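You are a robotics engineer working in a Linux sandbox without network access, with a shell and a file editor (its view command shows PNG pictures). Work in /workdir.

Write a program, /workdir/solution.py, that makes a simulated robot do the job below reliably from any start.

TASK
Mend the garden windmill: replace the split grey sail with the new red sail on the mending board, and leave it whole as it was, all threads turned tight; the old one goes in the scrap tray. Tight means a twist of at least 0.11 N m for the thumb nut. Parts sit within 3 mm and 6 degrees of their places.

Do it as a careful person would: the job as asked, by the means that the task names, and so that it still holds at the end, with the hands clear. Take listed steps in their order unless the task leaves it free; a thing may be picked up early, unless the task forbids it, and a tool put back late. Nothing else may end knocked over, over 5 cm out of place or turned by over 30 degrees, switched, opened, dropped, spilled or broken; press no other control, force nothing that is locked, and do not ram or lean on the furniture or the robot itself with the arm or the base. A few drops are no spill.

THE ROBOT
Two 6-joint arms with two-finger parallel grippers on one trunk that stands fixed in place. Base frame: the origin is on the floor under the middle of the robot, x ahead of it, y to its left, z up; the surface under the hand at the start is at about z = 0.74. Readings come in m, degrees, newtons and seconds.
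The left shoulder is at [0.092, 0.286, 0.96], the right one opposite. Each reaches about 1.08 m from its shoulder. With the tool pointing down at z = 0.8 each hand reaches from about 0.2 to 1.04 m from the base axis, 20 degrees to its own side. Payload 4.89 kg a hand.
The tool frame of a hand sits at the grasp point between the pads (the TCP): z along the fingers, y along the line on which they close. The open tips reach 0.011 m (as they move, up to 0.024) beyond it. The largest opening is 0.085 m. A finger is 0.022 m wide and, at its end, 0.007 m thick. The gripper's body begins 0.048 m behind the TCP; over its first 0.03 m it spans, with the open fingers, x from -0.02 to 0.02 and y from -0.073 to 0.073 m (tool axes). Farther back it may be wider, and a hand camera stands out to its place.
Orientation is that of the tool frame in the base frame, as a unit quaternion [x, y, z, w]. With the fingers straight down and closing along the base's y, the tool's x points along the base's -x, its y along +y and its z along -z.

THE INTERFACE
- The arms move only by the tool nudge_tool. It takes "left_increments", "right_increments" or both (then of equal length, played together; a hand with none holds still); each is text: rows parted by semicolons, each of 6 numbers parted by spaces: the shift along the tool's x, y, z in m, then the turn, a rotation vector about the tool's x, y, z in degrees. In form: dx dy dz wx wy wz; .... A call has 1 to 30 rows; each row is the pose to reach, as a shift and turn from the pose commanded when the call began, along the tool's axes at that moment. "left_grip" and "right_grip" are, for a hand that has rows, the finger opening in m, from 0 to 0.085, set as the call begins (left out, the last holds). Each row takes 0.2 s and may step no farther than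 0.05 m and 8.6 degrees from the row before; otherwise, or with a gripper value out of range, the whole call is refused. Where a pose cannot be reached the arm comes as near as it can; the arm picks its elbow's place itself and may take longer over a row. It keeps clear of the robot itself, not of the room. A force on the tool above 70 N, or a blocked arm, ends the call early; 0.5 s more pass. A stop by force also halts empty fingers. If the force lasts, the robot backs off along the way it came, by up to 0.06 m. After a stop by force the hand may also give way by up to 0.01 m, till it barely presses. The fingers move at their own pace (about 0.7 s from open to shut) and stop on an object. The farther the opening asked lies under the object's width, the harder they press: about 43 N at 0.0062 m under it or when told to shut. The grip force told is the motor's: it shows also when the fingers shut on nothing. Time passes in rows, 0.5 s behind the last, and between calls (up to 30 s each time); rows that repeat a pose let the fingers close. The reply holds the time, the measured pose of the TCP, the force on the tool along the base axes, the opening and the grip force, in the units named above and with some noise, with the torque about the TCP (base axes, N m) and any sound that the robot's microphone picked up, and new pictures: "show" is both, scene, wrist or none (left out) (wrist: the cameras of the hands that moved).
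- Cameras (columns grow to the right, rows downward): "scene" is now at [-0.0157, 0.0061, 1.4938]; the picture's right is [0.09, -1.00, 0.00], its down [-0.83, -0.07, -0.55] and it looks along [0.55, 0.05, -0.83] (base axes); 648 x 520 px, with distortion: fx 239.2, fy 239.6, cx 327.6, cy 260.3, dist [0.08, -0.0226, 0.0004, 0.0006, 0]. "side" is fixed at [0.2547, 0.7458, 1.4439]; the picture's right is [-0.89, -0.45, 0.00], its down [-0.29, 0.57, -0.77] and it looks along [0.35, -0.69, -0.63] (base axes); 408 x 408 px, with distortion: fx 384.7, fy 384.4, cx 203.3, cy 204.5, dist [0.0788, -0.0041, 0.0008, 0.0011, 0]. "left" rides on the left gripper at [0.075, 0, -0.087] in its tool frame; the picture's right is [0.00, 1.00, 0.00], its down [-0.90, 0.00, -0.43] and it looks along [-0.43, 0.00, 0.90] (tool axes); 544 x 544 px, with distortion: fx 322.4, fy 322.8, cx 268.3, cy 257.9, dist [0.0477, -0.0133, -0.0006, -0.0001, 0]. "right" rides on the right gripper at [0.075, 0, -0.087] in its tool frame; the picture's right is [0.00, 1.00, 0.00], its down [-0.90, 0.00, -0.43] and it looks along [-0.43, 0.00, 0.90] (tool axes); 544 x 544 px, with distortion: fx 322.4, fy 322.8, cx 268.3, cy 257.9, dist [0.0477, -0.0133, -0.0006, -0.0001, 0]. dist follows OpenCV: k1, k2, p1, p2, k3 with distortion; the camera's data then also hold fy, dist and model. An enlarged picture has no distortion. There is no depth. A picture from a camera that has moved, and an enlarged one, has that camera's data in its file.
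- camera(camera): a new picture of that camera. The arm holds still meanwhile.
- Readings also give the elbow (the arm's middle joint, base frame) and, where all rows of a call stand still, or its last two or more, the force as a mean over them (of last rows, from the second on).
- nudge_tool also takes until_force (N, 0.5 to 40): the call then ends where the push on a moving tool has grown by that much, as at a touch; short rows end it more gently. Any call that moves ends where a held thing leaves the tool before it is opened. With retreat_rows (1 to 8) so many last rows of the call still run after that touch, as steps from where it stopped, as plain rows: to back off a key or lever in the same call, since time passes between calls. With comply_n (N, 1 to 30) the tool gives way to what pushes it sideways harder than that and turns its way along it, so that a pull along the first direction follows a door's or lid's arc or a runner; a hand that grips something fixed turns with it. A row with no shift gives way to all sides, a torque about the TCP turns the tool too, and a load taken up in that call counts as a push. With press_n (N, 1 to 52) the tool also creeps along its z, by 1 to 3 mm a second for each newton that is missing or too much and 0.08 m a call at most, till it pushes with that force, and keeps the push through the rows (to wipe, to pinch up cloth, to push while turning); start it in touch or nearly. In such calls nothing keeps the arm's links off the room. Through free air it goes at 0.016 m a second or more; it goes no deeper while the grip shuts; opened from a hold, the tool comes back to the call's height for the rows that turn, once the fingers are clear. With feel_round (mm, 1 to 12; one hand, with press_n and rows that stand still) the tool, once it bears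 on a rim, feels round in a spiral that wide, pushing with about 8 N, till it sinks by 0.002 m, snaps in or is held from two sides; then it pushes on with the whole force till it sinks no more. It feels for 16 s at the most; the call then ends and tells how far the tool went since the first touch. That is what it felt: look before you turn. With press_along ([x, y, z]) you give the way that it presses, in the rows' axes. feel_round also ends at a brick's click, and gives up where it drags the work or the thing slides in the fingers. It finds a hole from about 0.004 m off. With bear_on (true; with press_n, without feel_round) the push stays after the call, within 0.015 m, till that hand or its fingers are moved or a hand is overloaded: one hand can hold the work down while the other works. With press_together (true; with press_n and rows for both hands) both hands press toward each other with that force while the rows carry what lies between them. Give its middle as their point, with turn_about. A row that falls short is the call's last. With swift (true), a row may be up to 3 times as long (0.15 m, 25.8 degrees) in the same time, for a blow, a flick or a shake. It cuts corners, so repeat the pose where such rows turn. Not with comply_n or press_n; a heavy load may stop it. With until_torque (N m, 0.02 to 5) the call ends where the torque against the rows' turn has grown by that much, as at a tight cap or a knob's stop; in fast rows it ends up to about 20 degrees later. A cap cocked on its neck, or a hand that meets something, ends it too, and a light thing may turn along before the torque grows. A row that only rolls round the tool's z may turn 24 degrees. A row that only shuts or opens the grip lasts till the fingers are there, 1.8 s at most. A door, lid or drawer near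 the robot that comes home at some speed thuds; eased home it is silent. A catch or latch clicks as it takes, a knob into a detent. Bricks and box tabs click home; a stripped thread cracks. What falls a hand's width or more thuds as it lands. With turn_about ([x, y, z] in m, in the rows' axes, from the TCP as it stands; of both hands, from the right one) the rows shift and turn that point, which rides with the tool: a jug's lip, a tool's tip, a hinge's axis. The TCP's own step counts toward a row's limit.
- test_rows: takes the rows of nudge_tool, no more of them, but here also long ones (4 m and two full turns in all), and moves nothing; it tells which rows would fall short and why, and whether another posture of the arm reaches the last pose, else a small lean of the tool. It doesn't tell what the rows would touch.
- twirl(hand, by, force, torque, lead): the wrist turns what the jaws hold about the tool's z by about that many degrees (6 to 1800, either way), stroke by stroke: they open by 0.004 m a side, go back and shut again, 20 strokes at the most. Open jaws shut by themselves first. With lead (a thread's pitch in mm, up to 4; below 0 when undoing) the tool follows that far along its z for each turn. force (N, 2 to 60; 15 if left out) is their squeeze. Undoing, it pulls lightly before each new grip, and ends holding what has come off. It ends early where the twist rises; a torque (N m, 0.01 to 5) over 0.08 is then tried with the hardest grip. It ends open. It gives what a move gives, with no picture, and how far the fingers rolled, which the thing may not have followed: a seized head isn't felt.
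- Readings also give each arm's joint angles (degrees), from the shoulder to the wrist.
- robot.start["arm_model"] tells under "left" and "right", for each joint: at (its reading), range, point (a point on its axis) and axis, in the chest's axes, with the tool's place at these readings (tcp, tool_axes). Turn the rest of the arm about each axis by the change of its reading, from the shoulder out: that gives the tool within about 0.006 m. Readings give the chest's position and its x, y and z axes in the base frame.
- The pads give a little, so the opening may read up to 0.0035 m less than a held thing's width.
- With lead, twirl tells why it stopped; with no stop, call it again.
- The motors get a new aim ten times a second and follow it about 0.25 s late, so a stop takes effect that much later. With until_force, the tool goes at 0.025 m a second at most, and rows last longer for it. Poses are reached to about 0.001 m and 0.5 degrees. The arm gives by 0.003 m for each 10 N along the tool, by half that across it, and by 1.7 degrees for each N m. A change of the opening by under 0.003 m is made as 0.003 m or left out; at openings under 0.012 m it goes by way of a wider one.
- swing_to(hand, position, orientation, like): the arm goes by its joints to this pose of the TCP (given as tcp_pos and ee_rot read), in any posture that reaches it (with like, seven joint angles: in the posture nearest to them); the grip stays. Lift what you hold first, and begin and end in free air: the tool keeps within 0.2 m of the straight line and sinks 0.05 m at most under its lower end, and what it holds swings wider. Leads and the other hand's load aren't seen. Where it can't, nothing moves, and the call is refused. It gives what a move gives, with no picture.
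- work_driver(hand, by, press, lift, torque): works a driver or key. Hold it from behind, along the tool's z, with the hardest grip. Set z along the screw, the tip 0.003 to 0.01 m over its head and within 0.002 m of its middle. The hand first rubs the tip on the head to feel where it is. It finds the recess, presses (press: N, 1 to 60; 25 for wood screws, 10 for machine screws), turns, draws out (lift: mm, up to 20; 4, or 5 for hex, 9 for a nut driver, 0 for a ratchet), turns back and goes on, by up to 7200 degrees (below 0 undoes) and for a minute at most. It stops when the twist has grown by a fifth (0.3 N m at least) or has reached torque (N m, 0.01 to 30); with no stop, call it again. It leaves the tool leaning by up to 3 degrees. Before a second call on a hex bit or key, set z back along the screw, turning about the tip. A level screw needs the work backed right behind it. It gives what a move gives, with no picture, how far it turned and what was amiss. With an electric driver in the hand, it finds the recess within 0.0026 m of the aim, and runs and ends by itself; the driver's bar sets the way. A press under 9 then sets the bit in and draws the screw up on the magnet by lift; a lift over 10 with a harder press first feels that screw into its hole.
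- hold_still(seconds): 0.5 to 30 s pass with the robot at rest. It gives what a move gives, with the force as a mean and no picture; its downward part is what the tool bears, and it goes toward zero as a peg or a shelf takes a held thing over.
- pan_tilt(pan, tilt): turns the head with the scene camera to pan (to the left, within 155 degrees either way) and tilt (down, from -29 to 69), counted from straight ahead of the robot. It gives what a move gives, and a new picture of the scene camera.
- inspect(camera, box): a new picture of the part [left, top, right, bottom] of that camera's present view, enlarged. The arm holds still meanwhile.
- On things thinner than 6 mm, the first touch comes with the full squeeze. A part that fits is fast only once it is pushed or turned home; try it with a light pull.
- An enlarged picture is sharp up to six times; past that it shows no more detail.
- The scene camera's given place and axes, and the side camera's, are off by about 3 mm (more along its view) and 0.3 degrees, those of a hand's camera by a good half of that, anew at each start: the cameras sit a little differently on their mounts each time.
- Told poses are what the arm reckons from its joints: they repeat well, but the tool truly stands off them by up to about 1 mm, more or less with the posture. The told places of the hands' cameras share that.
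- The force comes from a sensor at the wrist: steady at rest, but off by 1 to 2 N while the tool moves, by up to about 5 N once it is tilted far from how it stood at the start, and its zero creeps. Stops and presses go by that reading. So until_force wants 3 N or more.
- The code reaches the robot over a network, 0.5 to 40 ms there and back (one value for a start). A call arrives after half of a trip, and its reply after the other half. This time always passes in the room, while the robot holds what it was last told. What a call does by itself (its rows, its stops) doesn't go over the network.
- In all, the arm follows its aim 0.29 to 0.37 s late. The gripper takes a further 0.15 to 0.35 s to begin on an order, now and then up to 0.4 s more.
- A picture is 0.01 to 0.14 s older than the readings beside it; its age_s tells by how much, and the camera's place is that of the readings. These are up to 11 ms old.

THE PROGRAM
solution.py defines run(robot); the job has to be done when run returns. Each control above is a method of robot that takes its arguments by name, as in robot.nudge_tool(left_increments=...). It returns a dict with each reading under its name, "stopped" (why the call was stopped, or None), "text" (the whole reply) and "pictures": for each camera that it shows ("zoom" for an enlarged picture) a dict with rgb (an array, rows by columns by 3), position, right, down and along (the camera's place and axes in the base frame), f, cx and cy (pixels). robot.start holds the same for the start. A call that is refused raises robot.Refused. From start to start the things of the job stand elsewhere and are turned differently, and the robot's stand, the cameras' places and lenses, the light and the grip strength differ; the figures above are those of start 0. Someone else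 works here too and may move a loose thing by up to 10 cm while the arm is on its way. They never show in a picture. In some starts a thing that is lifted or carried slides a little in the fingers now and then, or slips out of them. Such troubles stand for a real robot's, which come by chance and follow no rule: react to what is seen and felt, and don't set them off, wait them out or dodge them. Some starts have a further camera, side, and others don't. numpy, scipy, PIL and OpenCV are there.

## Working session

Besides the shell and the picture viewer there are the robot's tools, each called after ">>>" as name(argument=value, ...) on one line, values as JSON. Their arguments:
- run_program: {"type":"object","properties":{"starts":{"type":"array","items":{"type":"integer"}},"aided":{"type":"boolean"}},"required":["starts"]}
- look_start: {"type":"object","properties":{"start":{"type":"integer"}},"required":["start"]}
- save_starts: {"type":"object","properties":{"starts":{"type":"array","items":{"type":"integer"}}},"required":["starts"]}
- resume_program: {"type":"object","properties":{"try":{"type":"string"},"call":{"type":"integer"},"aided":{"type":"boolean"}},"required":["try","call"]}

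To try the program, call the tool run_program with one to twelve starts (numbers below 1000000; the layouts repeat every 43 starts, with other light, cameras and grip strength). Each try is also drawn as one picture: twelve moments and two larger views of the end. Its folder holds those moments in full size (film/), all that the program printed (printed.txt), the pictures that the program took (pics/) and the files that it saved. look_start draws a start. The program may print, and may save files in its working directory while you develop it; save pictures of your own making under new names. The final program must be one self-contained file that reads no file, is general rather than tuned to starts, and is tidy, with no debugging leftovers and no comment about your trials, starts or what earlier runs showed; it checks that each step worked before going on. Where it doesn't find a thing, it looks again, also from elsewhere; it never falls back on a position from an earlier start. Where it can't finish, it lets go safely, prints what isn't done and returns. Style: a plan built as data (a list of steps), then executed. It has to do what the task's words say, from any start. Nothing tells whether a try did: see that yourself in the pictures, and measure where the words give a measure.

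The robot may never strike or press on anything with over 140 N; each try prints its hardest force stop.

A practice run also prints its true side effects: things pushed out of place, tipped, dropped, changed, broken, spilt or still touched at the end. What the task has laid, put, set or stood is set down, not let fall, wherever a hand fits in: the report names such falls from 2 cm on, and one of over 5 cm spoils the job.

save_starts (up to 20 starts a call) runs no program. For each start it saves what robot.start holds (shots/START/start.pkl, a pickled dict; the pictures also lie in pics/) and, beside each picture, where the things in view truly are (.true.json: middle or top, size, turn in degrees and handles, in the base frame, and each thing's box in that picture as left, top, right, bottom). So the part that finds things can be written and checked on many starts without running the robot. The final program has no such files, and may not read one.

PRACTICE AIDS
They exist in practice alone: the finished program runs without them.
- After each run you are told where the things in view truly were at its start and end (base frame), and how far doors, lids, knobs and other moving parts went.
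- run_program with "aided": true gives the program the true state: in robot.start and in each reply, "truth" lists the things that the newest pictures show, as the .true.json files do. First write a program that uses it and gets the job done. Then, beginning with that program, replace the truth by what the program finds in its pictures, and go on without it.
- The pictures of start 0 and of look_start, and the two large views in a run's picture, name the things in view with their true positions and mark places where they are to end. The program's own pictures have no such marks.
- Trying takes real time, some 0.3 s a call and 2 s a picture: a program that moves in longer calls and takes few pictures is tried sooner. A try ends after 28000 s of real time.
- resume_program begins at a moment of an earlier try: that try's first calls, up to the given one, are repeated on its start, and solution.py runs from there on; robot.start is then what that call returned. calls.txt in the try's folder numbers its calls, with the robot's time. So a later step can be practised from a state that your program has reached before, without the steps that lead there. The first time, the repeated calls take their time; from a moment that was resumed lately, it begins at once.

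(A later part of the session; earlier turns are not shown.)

```bash
cd /workdir && ls src dev && wc -l src/* && cat src/10_geometry.py src/20_shapes.py src/25_parts.py
```

```text
dev:
base.py
base2.py
e1.py
e2.py
e3.py
e4.py
e5.py
ed.py
g1.py
handfit.py
lib.py
mont.py
shapefit.py
show.py
summ.py
t_first.py
t_plan.py
t_scan.py
t_tray.py
t_tray2.py
t_tray3.py
tail.py
x_off.py
x_pull.py
x_tries.py

src:
10_geometry.py
20_shapes.py
25_parts.py
30_vision.py
40_arm.py
50_bench.py
60_hands.py
70_job.py
   97 src/10_geometry.py
  139 src/20_shapes.py
  124 src/25_parts.py
  195 src/30_vision.py
  184 src/40_arm.py
  255 src/50_bench.py
  258 src/60_hands.py
  205 src/70_job.py
 1457 total
"""Mends the garden windmill: the split grey sail goes to the scrap tray and the new red one takes its place.

Every thing is found by fitting a model of its edges to camera pictures. The plan is the list at the end.
"""
import functools
import itertools
import math
from collections import namedtuple

import cv2
import numpy as np
from scipy.spatial import ConvexHull
from scipy.spatial.transform import Rotation

MM = 0.001
X, Y, Z = np.eye(3)
TABLE = 0.74  # the table's rough height; the true one follows from the pictures


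# ---------------------------------------------------------------- poses (4 x 4 matrices)

def unit(v):
    v = np.asarray(v, float)
    return v / np.linalg.norm(v, axis=-1, keepdims=True)


def shift(x=0.0, y=0.0, z=0.0):
    pose = np.eye(4)
    pose[:3, 3] = x, y, z
    return pose


def turn(axis, degrees=1.0):
    pose = np.eye(4)
    pose[:3, :3] = cv2.Rodrigues(np.asarray(axis, float) * math.radians(degrees))[0]
    return pose


def inverse(pose):
    return np.linalg.inv(pose)


def carry(pose, points):
    """Points of a pose's own frame, in the frame that the pose is given in."""
    return np.asarray(points, float) @ pose[:3, :3].T + pose[:3, 3]


def place(pose):
    return pose[:3, 3].copy()


def moved_to(pose, point):
    pose = pose.copy()
    pose[:3, 3] = point
    return pose


def about(point, pose):
    """The same turn, about a point."""
    return shift(*point) @ pose @ shift(*-np.asarray(point))


def rotation_vector(pose):
    """The pose's turn as an axis whose length is the angle in degrees."""
    return Rotation.from_matrix(pose[:3, :3]).as_rotvec(degrees=True)


def heading(vector):
    return math.degrees(math.atan2(vector[1], vector[0]))


def angle_between(a, b):
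    return math.degrees(math.acos(np.clip(unit(a) @ unit(b), -1, 1)))


def wrapped(degrees, period=360.0):
    return (degrees + period / 2) % period - period / 2


def distance(a, b):
    return float(np.linalg.norm(place(a) - place(b)))


def lean(tool):
    """How many degrees the fingers are from pointing straight down."""
    return angle_between(tool[:3, 2], -Z)


def frame(axes, origin):
    pose = shift(*origin)
    pose[:3, :3] = Rotation.from_matrix(np.column_stack(axes)).as_matrix()
    return pose


def tool_down(yaw, pitch=0.0):
    """Fingers down with the hand's camera facing yaw; pitch leans the fingers the same way."""
    return turn(Z, yaw) @ turn(Y, 180 - pitch)


# ---------------------------------------------------------------- shapes

def ramp(value, low, high):
    return np.clip((value - low) / (high - low), 0, 1)


# How much a pixel looks like a material, from its log red/green, log green/blue and log green.
TINTS = {
    "red": lambda a, b, g: ramp(a - 2 * np.abs(b - 0.1), 0.2, 0.38),
    "yellow": lambda a, b, g: ramp(b, 0.42, 0.6),
    "green": lambda a, b, g: ramp(-a, 0.05, 0.18) * ramp(b, 0.04, 0.12),
    "wood": lambda a, b, g: np.maximum(ramp(b, 0.1, 0.18), ramp(g, 5.3, 5.45)) * ramp(-a, -0.45, -0.33) * ramp(-b, -0.6, -0.45),
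    "black": lambda a, b, g: ramp(-a - b, -0.35, -0.15) * ramp(-g, -5.2, -4.9),
    "pale": lambda a, b, g: ramp(-np.abs(a) - np.abs(b), -0.4, -0.25) * ramp(g, 4.4, 4.8),
    "steel": lambda a, b, g: ramp(-np.abs(a) - np.abs(b), -0.4, -0.25),
}
TINT_NAMES = [*TINTS, None]  # a solid without a tint takes up room, but its edges are not looked for
VIVID = np.array([name in ("red", "yellow", "green") for name in TINT_NAMES])


class Solid:
    """A convex piece of a thing, given by its corners in mm."""

    def __init__(self, corners, tint=None, bevel=0.0):
        self.corners = np.array(corners, float) * MM
        self.tint, self.bevel = tint, bevel * MM
        equations = ConvexHull(self.corners).equations
        self.planes = equations[np.unique(np.round(equations, 5) + 0.0, axis=0, return_index=True)[1]]

    def moved(self, pose):
        return Solid(carry(pose, self.corners) / MM, self.tint, self.bevel / MM)

    def clearance(self, points):
        """How far outside the points are, at the least."""
        return (points @ self.planes[:, :3].T + self.planes[:, 3]).max(axis=-1)

    def crossing(self, eye, points):
        """Where the rays from eye (0) through points (1) enter the solid; infinity where they miss."""
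        at_eye = self.planes[:, :3] @ eye + self.planes[:, 3] + 0.1 * MM
        rate = (points - eye) @ self.planes[:, :3].T
        reach = -at_eye / np.where(np.abs(rate) < 1e-12, 1e-12, rate)
        enter = np.where(rate < 0, reach, 0).max(axis=1)
        leave = np.where(rate >= 0, reach, np.inf).min(axis=1)
        return np.where(enter < leave, enter, np.inf)

    def edges(self):
        """Each edge as its two ends and the normals of its two faces."""
        on = np.abs(self.corners @ self.planes[:, :3].T + self.planes[:, 3]) < 1e-6
        for i, j in itertools.combinations(range(len(self.planes)), 2):
            ends = self.corners[on[:, i] & on[:, j]]
            if len(ends) == 2:
                yield ends[0], ends[1], self.planes[i, :3], self.planes[j, :3]


class Shape:
    """Solids, with marks (outlines of holes) on their faces, and blinds: solids that only hide edges."""

    def __init__(self, solids, marks=(), spacing=2.0, blinds=()):
        self.solids, self.marks, self.blinds = solids, marks, list(blinds)
        self.corners = np.vstack([solid.corners for solid in solids])
        self.middle = (self.corners.min(axis=0) + self.corners.max(axis=0)) / 2
        self.size = 2 * np.linalg.norm(self.corners - self.middle, axis=1).max()
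        lines = [(*edge, solid.bevel, solid.tint) for solid in solids for edge in solid.edges()]
        for outline, facing, tint in marks:
            ring = np.array(outline, float) * MM
            lines += [(a, b, facing, facing, 0.0, tint) for a, b in zip(ring, np.roll(ring, 1, axis=0))]
        rows = []
        for a, b, one, other, bevel, tint in lines:
            count = math.ceil(np.linalg.norm(b - a) / (spacing * MM))
            rows += [(*(a + (b - a) * (k + 0.5) / count), *unit(b - a), *one, *other, bevel, TINT_NAMES.index(tint))
                     for k in range(count)]
        rows = np.array(rows)
        rows = rows[self.clearance(rows[:, :3]) > -0.3 * MM]
        self.points, self.tangents, self.one, self.other = np.split(rows[:, :12], 4, axis=1)
        self.bevels, self.tints = rows[:, 12:13], rows[:, 13].astype(int)

    def clearance(self, points):
        return np.min([solid.clearance(points) for solid in self.solids], axis=0)

    def seen_from(self, eye):
        """The edge points visible from eye: places, outward normals across the sight line, tints, outline flags."""
        sight = unit(eye - self.points)
        first, second = ((normals * sight).sum(axis=1) > 0.02 for normals in (self.one, self.other))
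        fold = (self.one * self.other).sum(axis=1, keepdims=True)
        rim = first != second
        keep = (rim | (first & second & ((fold[:, 0] < 0.9) | (fold[:, 0] > 0.9999)))) & (self.tints < len(TINTS))
        across = unit(np.cross(self.tangents, sight) + 1e-9)
        bisector = self.one + self.other
        across *= np.where((across * bisector).sum(axis=1, keepdims=True) < 0, -1, 1)
        points = self.points + self.bevels * (np.where(rim[:, None], across, unit(bisector)) - bisector / (1 + fold))
        points, across, rim, tints = points[keep], across[keep], rim[keep], self.tints[keep]
        hidden, backed = np.zeros(len(points), bool), np.zeros(len(points), bool)
        for solid in self.solids + self.blinds:
            hidden |= solid.crossing(eye, self.points[keep]) < 1
            backed |= (tints == TINT_NAMES.index(solid.tint)) & (solid.crossing(eye, points + MM * across) < np.inf)
        return points[~hidden], across[~hidden], tints[~hidden], (rim & ~backed)[~hidden]


def assembled(pieces, blinds):
    """One shape from lists of shapes with their poses."""
    solids, hiding = ([solid.moved(pose) for shape, pose in group for solid in shape.solids] for group in (pieces, blinds))
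    marks = [(carry(pose, np.array(outline) * MM) / MM, pose[:3, :3] @ facing, tint)
             for shape, pose in pieces for outline, facing, tint in shape.marks]
    return Shape(solids, marks, blinds=hiding)


def room_between(shape, pose, other, other_pose):
    """The free space between two shapes; negative where they overlap."""
    relative = inverse(other_pose) @ pose
    apart = np.linalg.norm(carry(relative, shape.middle) - other.middle) - (shape.size + other.size) / 2
    if apart > 0.02:
        return apart
    return min(other.clearance(carry(relative, np.vstack([shape.points, shape.corners]))).min(),
               shape.clearance(carry(inverse(relative), np.vstack([other.points, other.corners]))).min())


def underside(shape, pose):
    return carry(pose, shape.corners)[:, 2].min()


def laid(shape, attitude, point):
    """The pose of a shape that lies in this attitude with its middle over a point of a level surface."""
    middle = carry(attitude, shape.middle)
    return shift(*(point - np.array([middle[0], middle[1], underside(shape, attitude)]))) @ attitude


def box(xs, ys, zs):
    return list(itertools.product(xs, ys, zs))


def rectangle(x, y, z):
    return np.array([(x, y, z), (-x, y, z), (-x, -y, z), (x, -y, z)])


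def polygon(radius, *heights, sides=24):
    angles = np.arange(sides) * 2 * math.pi / sides
    return [(radius * math.cos(a), radius * math.sin(a), z) for z in heights for a in angles]


# ---------------------------------------------------------------- the hand and the things of the job

def tip_reach(gap):
    """How far the finger tips stand beyond the TCP at an opening."""
    return math.sqrt(0.0575 ** 2 - (gap / 2 - 0.0055) ** 2) - 0.033


@functools.lru_cache(maxsize=None)
def hand_shape(gap_mm, whole=True):
    """The gripper in its tool frame; without whole, only what its own camera sees of it."""
    h, t = gap_mm / 2, tip_reach(gap_mm * MM) / MM
    finger = [(h, t), (h + 7, t), (h + 13, t - 7), (h + 14, t - 38), (h, t - 38)]
    linkage = [(h + 1, t - 38), (h + 14, t - 36), (h + 32, t - 47), (58 + h / 4, -62), (58 + h / 4, -90), (7, -85)]
    solids = [Solid([(x, side * y, z) for x in (-half, half) for y, z in outline])
              for half, outline in ((11, finger), (19, linkage)) for side in (1, -1)]
    solids.append(Solid(box((-20, 20), (-43, 43), (-90, -63))))
    if whole:
        solids += [Solid(box((-54, 40), (-40, 40), (-260, -82))), Solid(box((40, 98), (-20, 20), (-120, -80)))]
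    return Shape(solids, spacing=5)


Grip = namedtuple("Grip", "pose width cost")


def grips_across(point, closing, width, depths):
    """Tool poses, in a thing's frame, whose fingers close on a point from all round; sizes in mm.

    The tips pass the point by one of the depths; the first is the best.
    """
    first = unit(np.cross(closing, X if abs(closing[0]) < 0.5 and abs(closing[2]) > 0.5 else Z))
    for across, angle, (rank, depth) in itertools.product((closing, -closing), range(0, 360, 15), enumerate(depths)):
        along = carry(turn(closing, angle), first)
        origin = np.array(point) * MM + (depth * MM - tip_reach(width * MM)) * along
        yield Grip(frame([np.cross(across, along), across, along], origin), width * MM, 0.4 * rank)


def ring_grips(height, width, depths, step):
    return [grip for angle in np.arange(step / 2, 180, step)
            for grip in grips_across((0, 0, height), carry(turn(Z, angle), X), width, depths)]


def ring_shape(solids, height, bore):
    tint = solids[0].tint
    return Shape(solids, [(polygon(bore, height), Z, tint), (polygon(bore, 0), -Z, tint)])


BLADE_PITCH = shift(z=6) @ turn(X, 23.7)


def sail_shape(tint):
    """A sail: x runs from its peg to its tip, and the origin is where the peg meets the arm."""
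    blade = [(x, side * y, z) for x, y in ((52.7, 16), (94.5, 24.9), (110.5, 0)) for side in (1, -1) for z in (-2.5, 2.5)]
    return Shape([Solid(box((-7, 58.7), (-9, 9), (0, 12)), tint, 1),
                  Solid(np.unique(carry(BLADE_PITCH, blade), axis=0), tint, 0.9),
                  Solid(box((-7, 7), (-9, 9), (-18, 0)), "wood", 1)])


def sail_seat(quarter, droop=0.0):
    """A sail's pose in the hub; once let go, it droops over the hub's edge."""
    return turn(Z, 90 * quarter) @ shift(19 * MM) @ about(13 * MM * X, turn(Y, droop))


def both_ways(*halves):
    return [(-half, half) for half in halves]


# The hub's frame lies on the stud in the hub's top face, with x along the split sail.
STUD_TOP, THREAD_PITCH, SAIL_DROOP = 48 * MM, 1.25 * MM, 2.5
HUB = Shape([Solid(box(*both_ways(32, 32), (-24, 0)), "wood", 1), Solid(polygon(4, 0, 47) + polygon(3, 48), "steel")],
            [(rectangle(7.4, 9.4, 0) + 19 * X, Z, "wood")])
DISC = ring_shape([Solid(polygon(27, 0, 12), "yellow")], 12, 4.5)
BEAD = ring_shape([Solid(polygon(10.95, 0, 14), "green")], 14, 4.6)
NUT = ring_shape([Solid(polygon(15.95, 4.3, 17.2, sides=8), "black"), Solid(polygon(10.9, 0, 4.3), "black")], 17.2, 4.24)
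RED_SAIL, PALE_SAIL = sail_shape("red"), sail_shape("pale")
TRAY = Shape([Solid(box(*both_ways(84, 59), (0, 4)))]
             + [Solid(box((81 * side, 84 * side), (-59, 59), (0, 27.5))) for side in (1, -1)]
             + [Solid(box((-84, 84), (56 * side, 59 * side), (0, 27.5))) for side in (1, -1)],
             [(rectangle(84, 59, 27.5), Z, "steel"), (rectangle(80.5, 55.5, 4.5), Z, "steel")], spacing=4)

# The board's frame lies in its top face under the hub, with y along the stake.
HUB_HEIGHT = 60 * MM
STAKE = Shape([Solid(box((-20, 20), (-30, 320), (0, 20)), "wood", 1)], spacing=5)
BOARD = Shape([Solid(box((-150, 170), (-340, 340), (-12, 0))),             # the board
               Solid(box((-900, 900), (-900, 900), (-50, -12))),           # the table
               Solid(box((-110, -70), (-235, -165), (0, 24))),             # the holder for a spare sail
               Solid(box((-32, 32), (-42, 30), (0, 36))),                  # the chocks at the stake's head
               Solid(box((-32, 32), (220, 250), (0, 20)))], spacing=12)    # and at its foot
SURROUNDINGS = Shape([Solid([(x, y, z) for x, z in ((175, 0), (240, 265), (500, 265), (500, 0)) for y in (-300, 400)])]
                     + [Solid(box((-200, 500), (410 * side, 900 * side), (0, 80))) for side in (1, -1)], spacing=40)

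SAIL_GRIPS = [*grips_across((30, 0, 6), Y, 18, (5, 2)), *grips_across((37, 0, 6), Y, 18, (5.5, 2)),
              *grips_across((0, 0, -11), Y, 18, (6, 2)), *grips_across((0, 0, -3), Z, 30, (6, 2)),
              *grips_across((84, 0, 6), BLADE_PITCH[:3, 2], 5, (0, -8))]
SAIL_RESTS = [turn(Y, 12 * (abs(roll) < 60)) @ turn(X, roll) for roll in range(-170, 190, 40)]
UPRIGHT, ON_SIDE, UPSIDE_DOWN = np.eye(4), turn(X, 90) @ turn(Z, 22.5), turn(X, 180)


class Thing:
    """Something on the bench. It lies loose or rides on its carrier, which is the hub or an arm.

    rests are the attitudes that it may lie in, and period the turn after which it looks the same upright.
    """

    def __init__(self, name, shape, rests=(UPRIGHT,), period=360, grips=(), seat=None):
        self.name, self.shape, self.rests, self.period, self.grips, self.seat = name, shape, rests, period, grips, seat
        self.carrier, self.local, self.lost = None, None, True

    @property
    def pose(self):
        return self.local if self.carrier is None else self.carrier.pose @ self.local

    @property
    def middle(self):
        return carry(self.pose, self.shape.middle)

    def settle(self, pose, carrier=None):
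        self.carrier, self.lost = carrier, False
        self.local = pose if carrier is None else inverse(carrier.pose) @ pose

    def lose(self):
        self.settle(self.pose)
        self.lost = True
```

```bash
cd /workdir && cat src/30_vision.py src/40_arm.py
```

```text
# ---------------------------------------------------------------- finding shapes in pictures

def camera_pose(picture):
    return frame([picture["right"], picture["down"], picture["along"]], picture["position"])


class View:
    """An enlarged (so undistorted) picture, with the known things that may hide parts of it."""

    def __init__(self, picture, pose, screens=()):
        self.pose, self.screens = pose, list(screens)
        self.f, self.centre = picture["f"], np.array([picture["cx"], picture["cy"]])
        rgb = picture["rgb"].astype(np.float32)
        self.extent = np.array(rgb.shape[1::-1]) - 1
        self.levels = [np.log(cv2.GaussianBlur(rgb, (0, 0), blur) + 12) for blur in (1.0, 2.0, 4.0)]
        red, green, blue = np.moveaxis(self.levels[0], 2, 0)
        self.tints = np.array([tint(red - green, green - blue, green) for tint in TINTS.values()])

    def project(self, points):
        """Pixels of points, and the pixels per metre there."""
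        local = carry(inverse(self.pose), points)
        scale = self.f / np.maximum(local[..., 2:], 0.01)
        return local[..., :2] * scale + self.centre, scale

    def shows(self, points):
        """Which points lie in the picture and behind no screen."""
        pixels = self.project(points)[0]
        shown = np.all((pixels > 3) & (pixels < self.extent - 3), axis=1)
        for shape, pose in self.screens:
            eye, local = carry(inverse(pose), place(self.pose)), carry(inverse(pose), points)
            for solid in shape.solids:
                shown &= solid.crossing(eye, local) >= 1
        return shown

    def tint_at(self, tints, pixels):
        spot = np.clip(np.rint(pixels), 0, self.extent).astype(int)
        return self.tints[tints, spot[..., 1], spot[..., 0]]

    def edges_of(self, shape, pose):
        """The shape's visible edge points in the room, with their outward normals, tints and outline flags."""
        points, across, tints, outline = shape.seen_from(carry(inverse(pose), place(self.pose)))
        points, across = carry(pose, points), across @ pose[:3, :3].T
        shown = self.shows(points)
        return points[shown], across[shown], tints[shown], outline[shown]

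    def contrast(self, pixels, normals, half):
        """The change of colour across pixels (rows of places), over half pixels to either side."""
        image = self.levels[int(half > 2) + int(half > 4)]
        along = 1.5 * half * normals[..., ::-1] * (1, -1)
        change = 0
        for side, aside in itertools.product((1, -1), (1, 0, -1)):
            spot = (pixels + side * half * normals + aside * along).astype(np.float32)
            change = change + side * cv2.remap(image, spot, None, cv2.INTER_LINEAR, borderMode=cv2.BORDER_REPLICATE)
        return np.linalg.norm(change, axis=-1) / 3

    def likeness(self, pixels, normals, tints, outline, half):
        """How well the colours on both sides of pixels suit edges of these tints."""
        inner = self.tint_at(tints, pixels - half * normals)
        outer = self.tint_at(tints, pixels + half * normals)
        return np.where(outline, inner * (1 - np.where(VIVID[tints], 0.9, 0.3) * outer), 0.6 * np.maximum(inner, outer))

    def edge_map(self, tint, outline, direction, stride):
        """At every stride-th pixel, the worth of the best edge nearby that faces one of sixteen directions."""
        pixels = np.dstack(np.meshgrid(*(np.arange(0.0, size, stride) for size in self.extent)))
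        normal = np.array([math.cos(direction * math.pi / 8), math.sin(direction * math.pi / 8)])
        half = max(1.2, 0.7 * stride)
        contrast = np.maximum(self.contrast(pixels, normal, half) - self.contrast(pixels, normal[::-1] * (1, -1), half), 0)
        worth = contrast / (contrast + 0.1) * self.likeness(pixels, normal, tint, outline, half + 1.5)
        near = cv2.dilate(worth.astype(np.float32), cv2.getStructuringElement(cv2.MORPH_ELLIPSE, (5, 5)))
        return np.pad(cv2.GaussianBlur(near, (0, 0), 1.0), 1)

    def match(self, edges, reach):
        """For each edge point the way to the best picture edge within reach (m), and that edge's worth."""
        points, across, tints, outline = edges
        pixels, scale = self.project(points)
        normals = across @ self.pose[:3, :2]
        stretch = np.linalg.norm(normals, axis=1)
        normals = (normals / stretch[:, None])[:, None]
        span = max(reach * float(scale.mean()), 3.0)
        offsets = np.linspace(-span, span, 25)
        half = max(1.2, span / 12)
        spots = pixels[:, None] + offsets[:, None] * normals
        contrast = self.contrast(spots, normals, half)
        worth = contrast / (contrast + 0.1) * self.likeness(spots, normals, tints[:, None], outline[:, None], half + 2)
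        before, peak, after = contrast[:, :-2], contrast[:, 1:-1], contrast[:, 2:]
        worth = worth[:, 1:-1] * ((peak >= before) & (peak >= after))
        best = np.arange(len(points)), np.argmax(worth * np.exp(-(offsets[1:-1] / span) ** 2), axis=1)
        fine = 0.5 * (before - after)[best] / np.minimum((before + after - 2 * peak)[best], -1e-6)
        found = offsets[1:-1][best[1]] + np.clip(fine, -1, 1) * span / 12
        return found * stretch / scale[:, 0], worth[best], span / float(scale.mean())


class Camera:
    """A camera with what is learnt of its errors: offset along its own axes, bias along the base's."""

    def __init__(self, robot, name):
        self.robot, self.name, self.lens = robot, name, robot.start["pictures"][name]
        self.offset, self.bias = np.zeros(3), np.zeros(3)

    def enlarge(self, pose, point, size, screens):
        """A view of what lies within size about a point, for the camera at this pose."""
        local = carry(inverse(pose), point)
        extent = np.array(self.lens["rgb"].shape[1::-1])
        half = extent / 2 * np.clip(size * self.lens["f"] / local[2] / extent[1], 0.1, 1.0)
        flat = local[:2] / local[2]
        flat = flat * (1 + self.lens.get("dist", [0])[0] * flat @ flat)
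        middle = np.clip(flat * self.lens["f"] + (self.lens["cx"], self.lens["cy"]), half, extent - half)
        corners = [int(value) for value in (*(middle - half), *(middle + half))]
        picture = self.robot.inspect(camera=self.name, box=corners)["pictures"]["zoom"]
        return View(picture, shift(*self.bias) @ camera_pose(picture) @ shift(*self.offset), screens)


# What a fit leaves as it is, of the shifts along and the turns about the base's x, y and z.
FREE, LEVEL, FLAT = [], [3, 4], [2, 3, 4]


def fit(shape, pose, views, widest, held=FREE, calibrate=False):
    """Draws the shape's edges onto those in the views, searching within widest (mm) and then ever nearer.

    With calibrate, the views' common camera is also shifted on its mount.
    """
    damping = np.diag([1e6 if freedom in held else 0.01 for freedom in range(9)])
    for reach in [*np.geomspace(widest, 0.6, 3 + round(2.2 * math.log(widest))), 0.6]:
        middle = carry(pose, shape.middle)
        rows, gaps, worths, spans = [], [], [], []
        for view in views:
            edges = view.edges_of(shape, pose)
            if len(edges[0]) > 5:
                gap, worth, span = view.match(edges, reach * MM)
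                rows.append(np.hstack([edges[1], np.cross(edges[0] - middle, edges[1]) / shape.size,
                                       -edges[1] @ view.pose[:3, :3] * calibrate]))
                gaps.append(gap), worths.append(worth ** 2), spans.append(np.full(len(gap), span))
        if not rows:
            break
        rows, gaps, worths, spans = (np.concatenate(parts) for parts in (rows, gaps, worths, spans))
        step = np.zeros(9)
        for width in (1.0, 0.5, 0.3, 0.2, 0.2):
            weighted = rows.T * (worths / (1 + ((gaps - rows @ step) / (width * spans)) ** 2) ** 2)
            step = np.linalg.solve(weighted @ rows + damping, weighted @ gaps)
        pose = shift(*step[:3]) @ about(middle, turn(np.degrees(step[3:6] / shape.size))) @ pose
        if calibrate:
            for view in views:
                view.pose = view.pose @ shift(*step[6:])
    return pose


def agreement(shape, pose, views):
    """The share of the shape's edges that the views show where they should be; the worst view counts."""
    shares = []
    for view in views:
        edges = view.edges_of(shape, pose)
        if len(edges[0]) < 20:
            return 0.0
        worth = view.match(edges, max(0.6 * MM, shape.size / 150))[1]
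        outline = edges[3]
        shares.append(np.average(ramp(worth / np.where(outline, 1, 0.6), 0.15, 0.4), weights=0.4 + 0.6 * outline))
    return float(min(shares))


def scan(thing, shape, view, centre, radius):
    """Rough poses in which a thing may lie on the level of centre within a radius, the best first."""
    slack = max(2.5 * MM, shape.size / 25)
    stride = max(1.0, slack * float(view.project(centre)[1][0]) / 2.5)
    edge_map = functools.lru_cache(maxsize=None)(lambda *kind: view.edge_map(*kind, stride))
    steps = np.arange(-radius, radius, slack)
    moves = np.array([(x, y, 0) for x in steps for y in steps if math.hypot(x, y) < radius])
    pixels = view.project(centre + moves + shape.middle[2] * Z)[0]
    possible = np.all((pixels > 0) & (pixels < view.extent), axis=1)
    vivid = shape.tints[VIVID[shape.tints]]
    if len(vivid):
        away = cv2.distanceTransform((view.tints[np.bincount(vivid).argmax()] < 0.5).astype(np.uint8), cv2.DIST_L2, 3)
        columns, rows = np.clip(pixels, 0, view.extent).astype(int).T
        possible &= away[rows, columns] < (0.35 * shape.size + 10 * MM) * view.project(centre)[1][0]
    moves, found = moves[possible], []
    for rest in thing.rests if len(moves) else ():
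        period = thing.period if abs(rest[2, 2]) > 0.999 else 360
        for yaw in np.linspace(0, period, math.ceil(math.radians(period) * shape.size / slack / 4), endpoint=False):
            pose = laid(shape, turn(Z, yaw) @ rest, centre)
            edges = shape.seen_from(carry(inverse(pose), place(view.pose)))
            chosen = np.linspace(0, len(edges[0]) - 1, 64).astype(int)
            points, across, tints, outline = (column[chosen] for column in edges)
            normals = across @ pose[:3, :3].T @ view.pose[:3, :2]
            directions = np.rint(np.arctan2(normals[:, 1], normals[:, 0]) * 8 / math.pi).astype(int) % 16
            score = 0
            for point, *kind in zip(carry(pose, points), tints, outline, directions):
                worth = edge_map(*kind)
                cells = np.clip(view.project(point + moves)[0] / stride + 1.5, 0, np.array(worth.shape[::-1]) - 1)
                score = score + worth[cells[:, 1].astype(int), cells[:, 0].astype(int)]
            for _ in range(3):
                best = np.argmax(score)
                found.append((score[best], shift(*moves[best]) @ pose))
                score[np.linalg.norm(moves - moves[best], axis=1) < shape.size / 2] = 0
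    return [pose for _, pose in sorted(found, key=lambda entry: -entry[0])]


# ---------------------------------------------------------------- one arm

class Trouble(Exception):
    """A step did not go as planned; it may be tried again after a new look."""


class Arm:
    """Kinematics, readings and moves of one arm."""

    def __init__(self, robot, side):
        self.robot, self.side = robot, side
        start = robot.start
        model = start["arm_model"][side]
        chest = frame(start["chest axes"], start["chest position"])
        self.live = [i for i, (low, high) in enumerate(model["range"]) if high > low]
        self.zero = np.array(model["at"])[self.live]
        self.limits = np.array(model["range"])[self.live]
        self.pivots = carry(chest, model["point"])[self.live]
        self.axes = unit((np.array(model["axis"]) @ chest[:3, :3].T)[self.live])
        self.zero_pose = chest @ frame(model["tool_axes"], model["tcp"])
        self.camera = Camera(robot, side)
        self.note(start)
        self.aim = self.pose.copy()
        self.mount = inverse(self.pose) @ camera_pose(self.camera.lens)
        self.home = moved_to(tool_down(0), (0.47, 0.55 if side == "left" else -0.48, TABLE + 0.34))
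        self.load, self.width = None, 0.0

    def note(self, reply):
        side = self.side + "_"
        self.pose = shift(*(reply[side + "tcp_pos"] + self.camera.bias))
        self.pose[:3, :3] = Rotation.from_quat(reply[side + "ee_rot"]).as_matrix()
        self.force = np.array(reply.get(side + "mean force", reply[side + "ft_force"]), float)
        self.moment = np.array(reply[side + "moment"], float)
        self.gap = reply[side + "finger_gap"]
        self.joints = np.array(reply[side + "joint angles"], float)[self.live]

    def rest(self):
        self.note(self.robot.hold_still(seconds=0.5))

    def hand(self, whole=True):
        return hand_shape(round(self.gap / MM), whole)

    def forward(self, joints):
        """The tool's pose, and a point and the direction of each joint's axis."""
        chain, pivots, axes = np.eye(4), [], []
        for pivot, axis, angle in zip(self.pivots, self.axes, joints - self.zero):
            pivots.append(carry(chain, pivot))
            axes.append(chain[:3, :3] @ axis)
            step = turn(axis, angle)
            step[:3, 3] = pivot - step[:3, :3] @ pivot
            chain = chain @ step
        return chain @ self.zero_pose, np.array(pivots), np.array(axes)

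    def solve(self, target):
        """Joint angles for a pose in the arm's usual posture, well inside all limits, or None."""
        if np.linalg.norm(carry(target, -0.24 * Z) - self.pivots[0]) > 0.97:
            return None
        joints = self.zero.copy()
        for _ in range(30):
            pose, pivots, axes = self.forward(joints)
            roll = heading(pose[:3, :2].T @ target[:3, 0]) * np.sign(axes[5] @ pose[:3, 2])
            if abs(roll) > 30:
                joints[5] += roll
                continue
            twist = cv2.Rodrigues(target[:3, :3] @ pose[:3, :3].T)[0].ravel()
            error = np.r_[place(target) - place(pose), 0.3 * twist]
            if np.linalg.norm(error) < 0.5 * MM:
                joints[5] = wrapped(joints[5])
                inside = np.all((joints > self.limits[:, 0] + 5) & (joints < self.limits[:, 1] - 5))
                return joints if inside and joints[2] > 14 and 20 < joints[4] < 160 else None
            jacobian = np.vstack([np.cross(axes, place(pose) - pivots).T, 0.3 * axes.T])
            step = np.degrees(jacobian.T @ np.linalg.solve(jacobian @ jacobian.T + 1e-4 * np.eye(6), error))
            joints += step * min(1.0, 25 / np.abs(step).max())
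        return None

    def roll_left(self, target, way):
        """How many degrees the wrist can roll on from a pose: way 1 is anticlockwise seen from above."""
        joints = self.solve(target)
        if joints is None:
            return 0.0
        way *= np.sign(self.forward(joints)[2][5] @ Z)
        return self.limits[5, 1] - joints[5] if way > 0 else joints[5] - self.limits[5, 0]

    def play(self, poses, grip=None, **options):
        """Runs through poses, one a row. Gives the reason of an early stop, or None."""
        for first in range(0, len(poses), 30):
            batch = poses[first:first + 30]
            steps = [inverse(self.aim) @ pose for pose in batch]
            rows = "; ".join(" ".join("%.5f" % v for v in (*place(s), *rotation_vector(s))) for s in steps)
            order = {self.side + "_increments": rows, **options}
            if grip is not None:
                order[self.side + "_grip"] = float(np.clip(grip, 0, 0.085))
            reply = self.robot.nudge_tool(**order)
            self.note(reply)
            self.aim = self.pose.copy() if reply["stopped"] else batch[-1]
            if self.load and abs(self.gap - self.width) > 4 * MM:
                load, self.load = self.load, None
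                load.lose()
                raise Trouble("the %s has left the fingers" % load.name)
            if reply["stopped"]:
                return reply["stopped"]
        return None

    def leg(self, start, end, pace):
        """Rows along a straight line that ease in and out; the wrist turns the way its joints allow."""
        between = inverse(start) @ end
        spin = rotation_vector(between)
        facing = lambda s: start @ turn(spin, s)
        if np.linalg.norm(spin) > 5:
            first, last = self.solve(start), self.solve(end)
            first = self.joints if first is None else first
            if last is None:
                raise Trouble("the %s arm cannot reach where it should go" % self.side)
            miss = [rotation_vector(inverse(self.forward(q)[0]) @ pose) for q, pose in ((first, start), (last, end))]
            facing = lambda s: self.forward(first + s * (last - first))[0] @ turn((1 - s) * miss[0] + s * miss[1])
        marks = [facing(s) for s in np.linspace(0, 1, 9)]
        swing = 8 * max(np.linalg.norm(rotation_vector(inverse(a) @ b)) for a, b in zip(marks, marks[1:]))
        count = max(1, math.ceil(max(distance(start, end) / pace, swing / 8.0)))
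        speeds = [1.0] * count if count < 3 else [0.5] + [1.0] * (count - 1) + [0.6, 0.2]
        shares = np.cumsum(speeds) / sum(speeds)
        return [moved_to(facing(s), (1 - s) * place(start) + s * place(end)) for s in shares[:-1]] + [end]

    def trim(self, trust):
        """Corrects the reckoning of the commanded pose by a share of what the readings show."""
        miss = inverse(self.aim) @ self.pose
        self.aim = self.aim @ shift(*trust * place(miss)) @ turn(rotation_vector(miss), min(trust, 0.35))

    def go(self, *targets, grip=None, pace=45 * MM, trust=0.5):
        """Moves through free air by way of the targets."""
        legs = list(zip((self.aim,) + targets, targets))
        rows = [row for start, end in legs for row in self.leg(start, end, pace)]
        stopped = self.play(rows + rows[-1:], grip)
        if stopped:
            raise Trouble("the %s arm was stopped: %s" % (self.side, stopped))
        self.trim(max(trust, 0.9 * ramp(sum(distance(*leg) for leg in legs), 0.05, 0.2)))
        if distance(self.pose, targets[-1]) > 8 * MM:
            raise Trouble("the %s arm fell short of its aim" % self.side)

    def feel(self, target, pace=2 * MM, force=4.0):
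        """Creeps toward a pose of the same orientation, and tells whether it met something on the way."""
        start = place(self.aim)
        points = np.linspace(start, place(target), 1 + math.ceil(distance(self.aim, target) / pace + 0.01))
        met = self.play([moved_to(target, point) for point in points[1:]], until_force=force)
        if met:
            way = unit(place(target) - start)
            self.aim = moved_to(target, start + way * (way @ (place(self.pose) - start)))
        return bool(met)

    def feel_round(self):
        """Presses a held ring down and circles with it, till it slips over what it has caught on."""
        self.play([self.aim] * 2, press_n=5, feel_round=3, press_along=(self.aim[:3, :3].T @ -Z).tolist())
        self.aim = self.pose.copy()

    def set_gap(self, gap):
        self.play([self.aim] * 3, gap)

    def grasp(self, width):
        """Shuts the fingers hard, and checks that they hold something of this width."""
        self.set_gap(max(0.0, width - 6.5 * MM))
        if abs(self.gap - width) > 2.5 * MM:
            self.set_gap(self.gap)
            raise Trouble("the %s fingers shut to %.0f mm instead of %.0f" % (self.side, self.gap / MM, width / MM))
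        self.width = width

    def stroke(self, axis, degrees, rise=0.0, pace=22.0, **options):
        """Turns the tool about the upright line through a point, rising meanwhile."""
        start = self.aim
        centred = np.linalg.norm((place(start) - axis)[:2]) < 0.6 * MM and lean(start) < 0.7
        speeds = [0.3, 0.6] + [1.0] * math.ceil(abs(degrees) / (pace if centred else 8.0) - 0.9)
        shares = np.cumsum(speeds) / sum(speeds)
        turned = lambda s: start @ turn(Z, -degrees * s) if centred else about(axis, turn(Z, degrees * s)) @ start
        return self.play([shift(z=rise * s) @ turned(s) for s in shares], **options)

    def tug(self, *stages):
        """Pulls through poses, and tells whether the held thing resists. If so, the tool goes back."""
        start, slack = self.aim, self.force[2]
        for pose in stages:
            self.play([pose] * 5)
            if self.force[2] < slack - 1.1:
                self.play([stages[0]] * 2 + [start] * 2)
                return True
        return False
```

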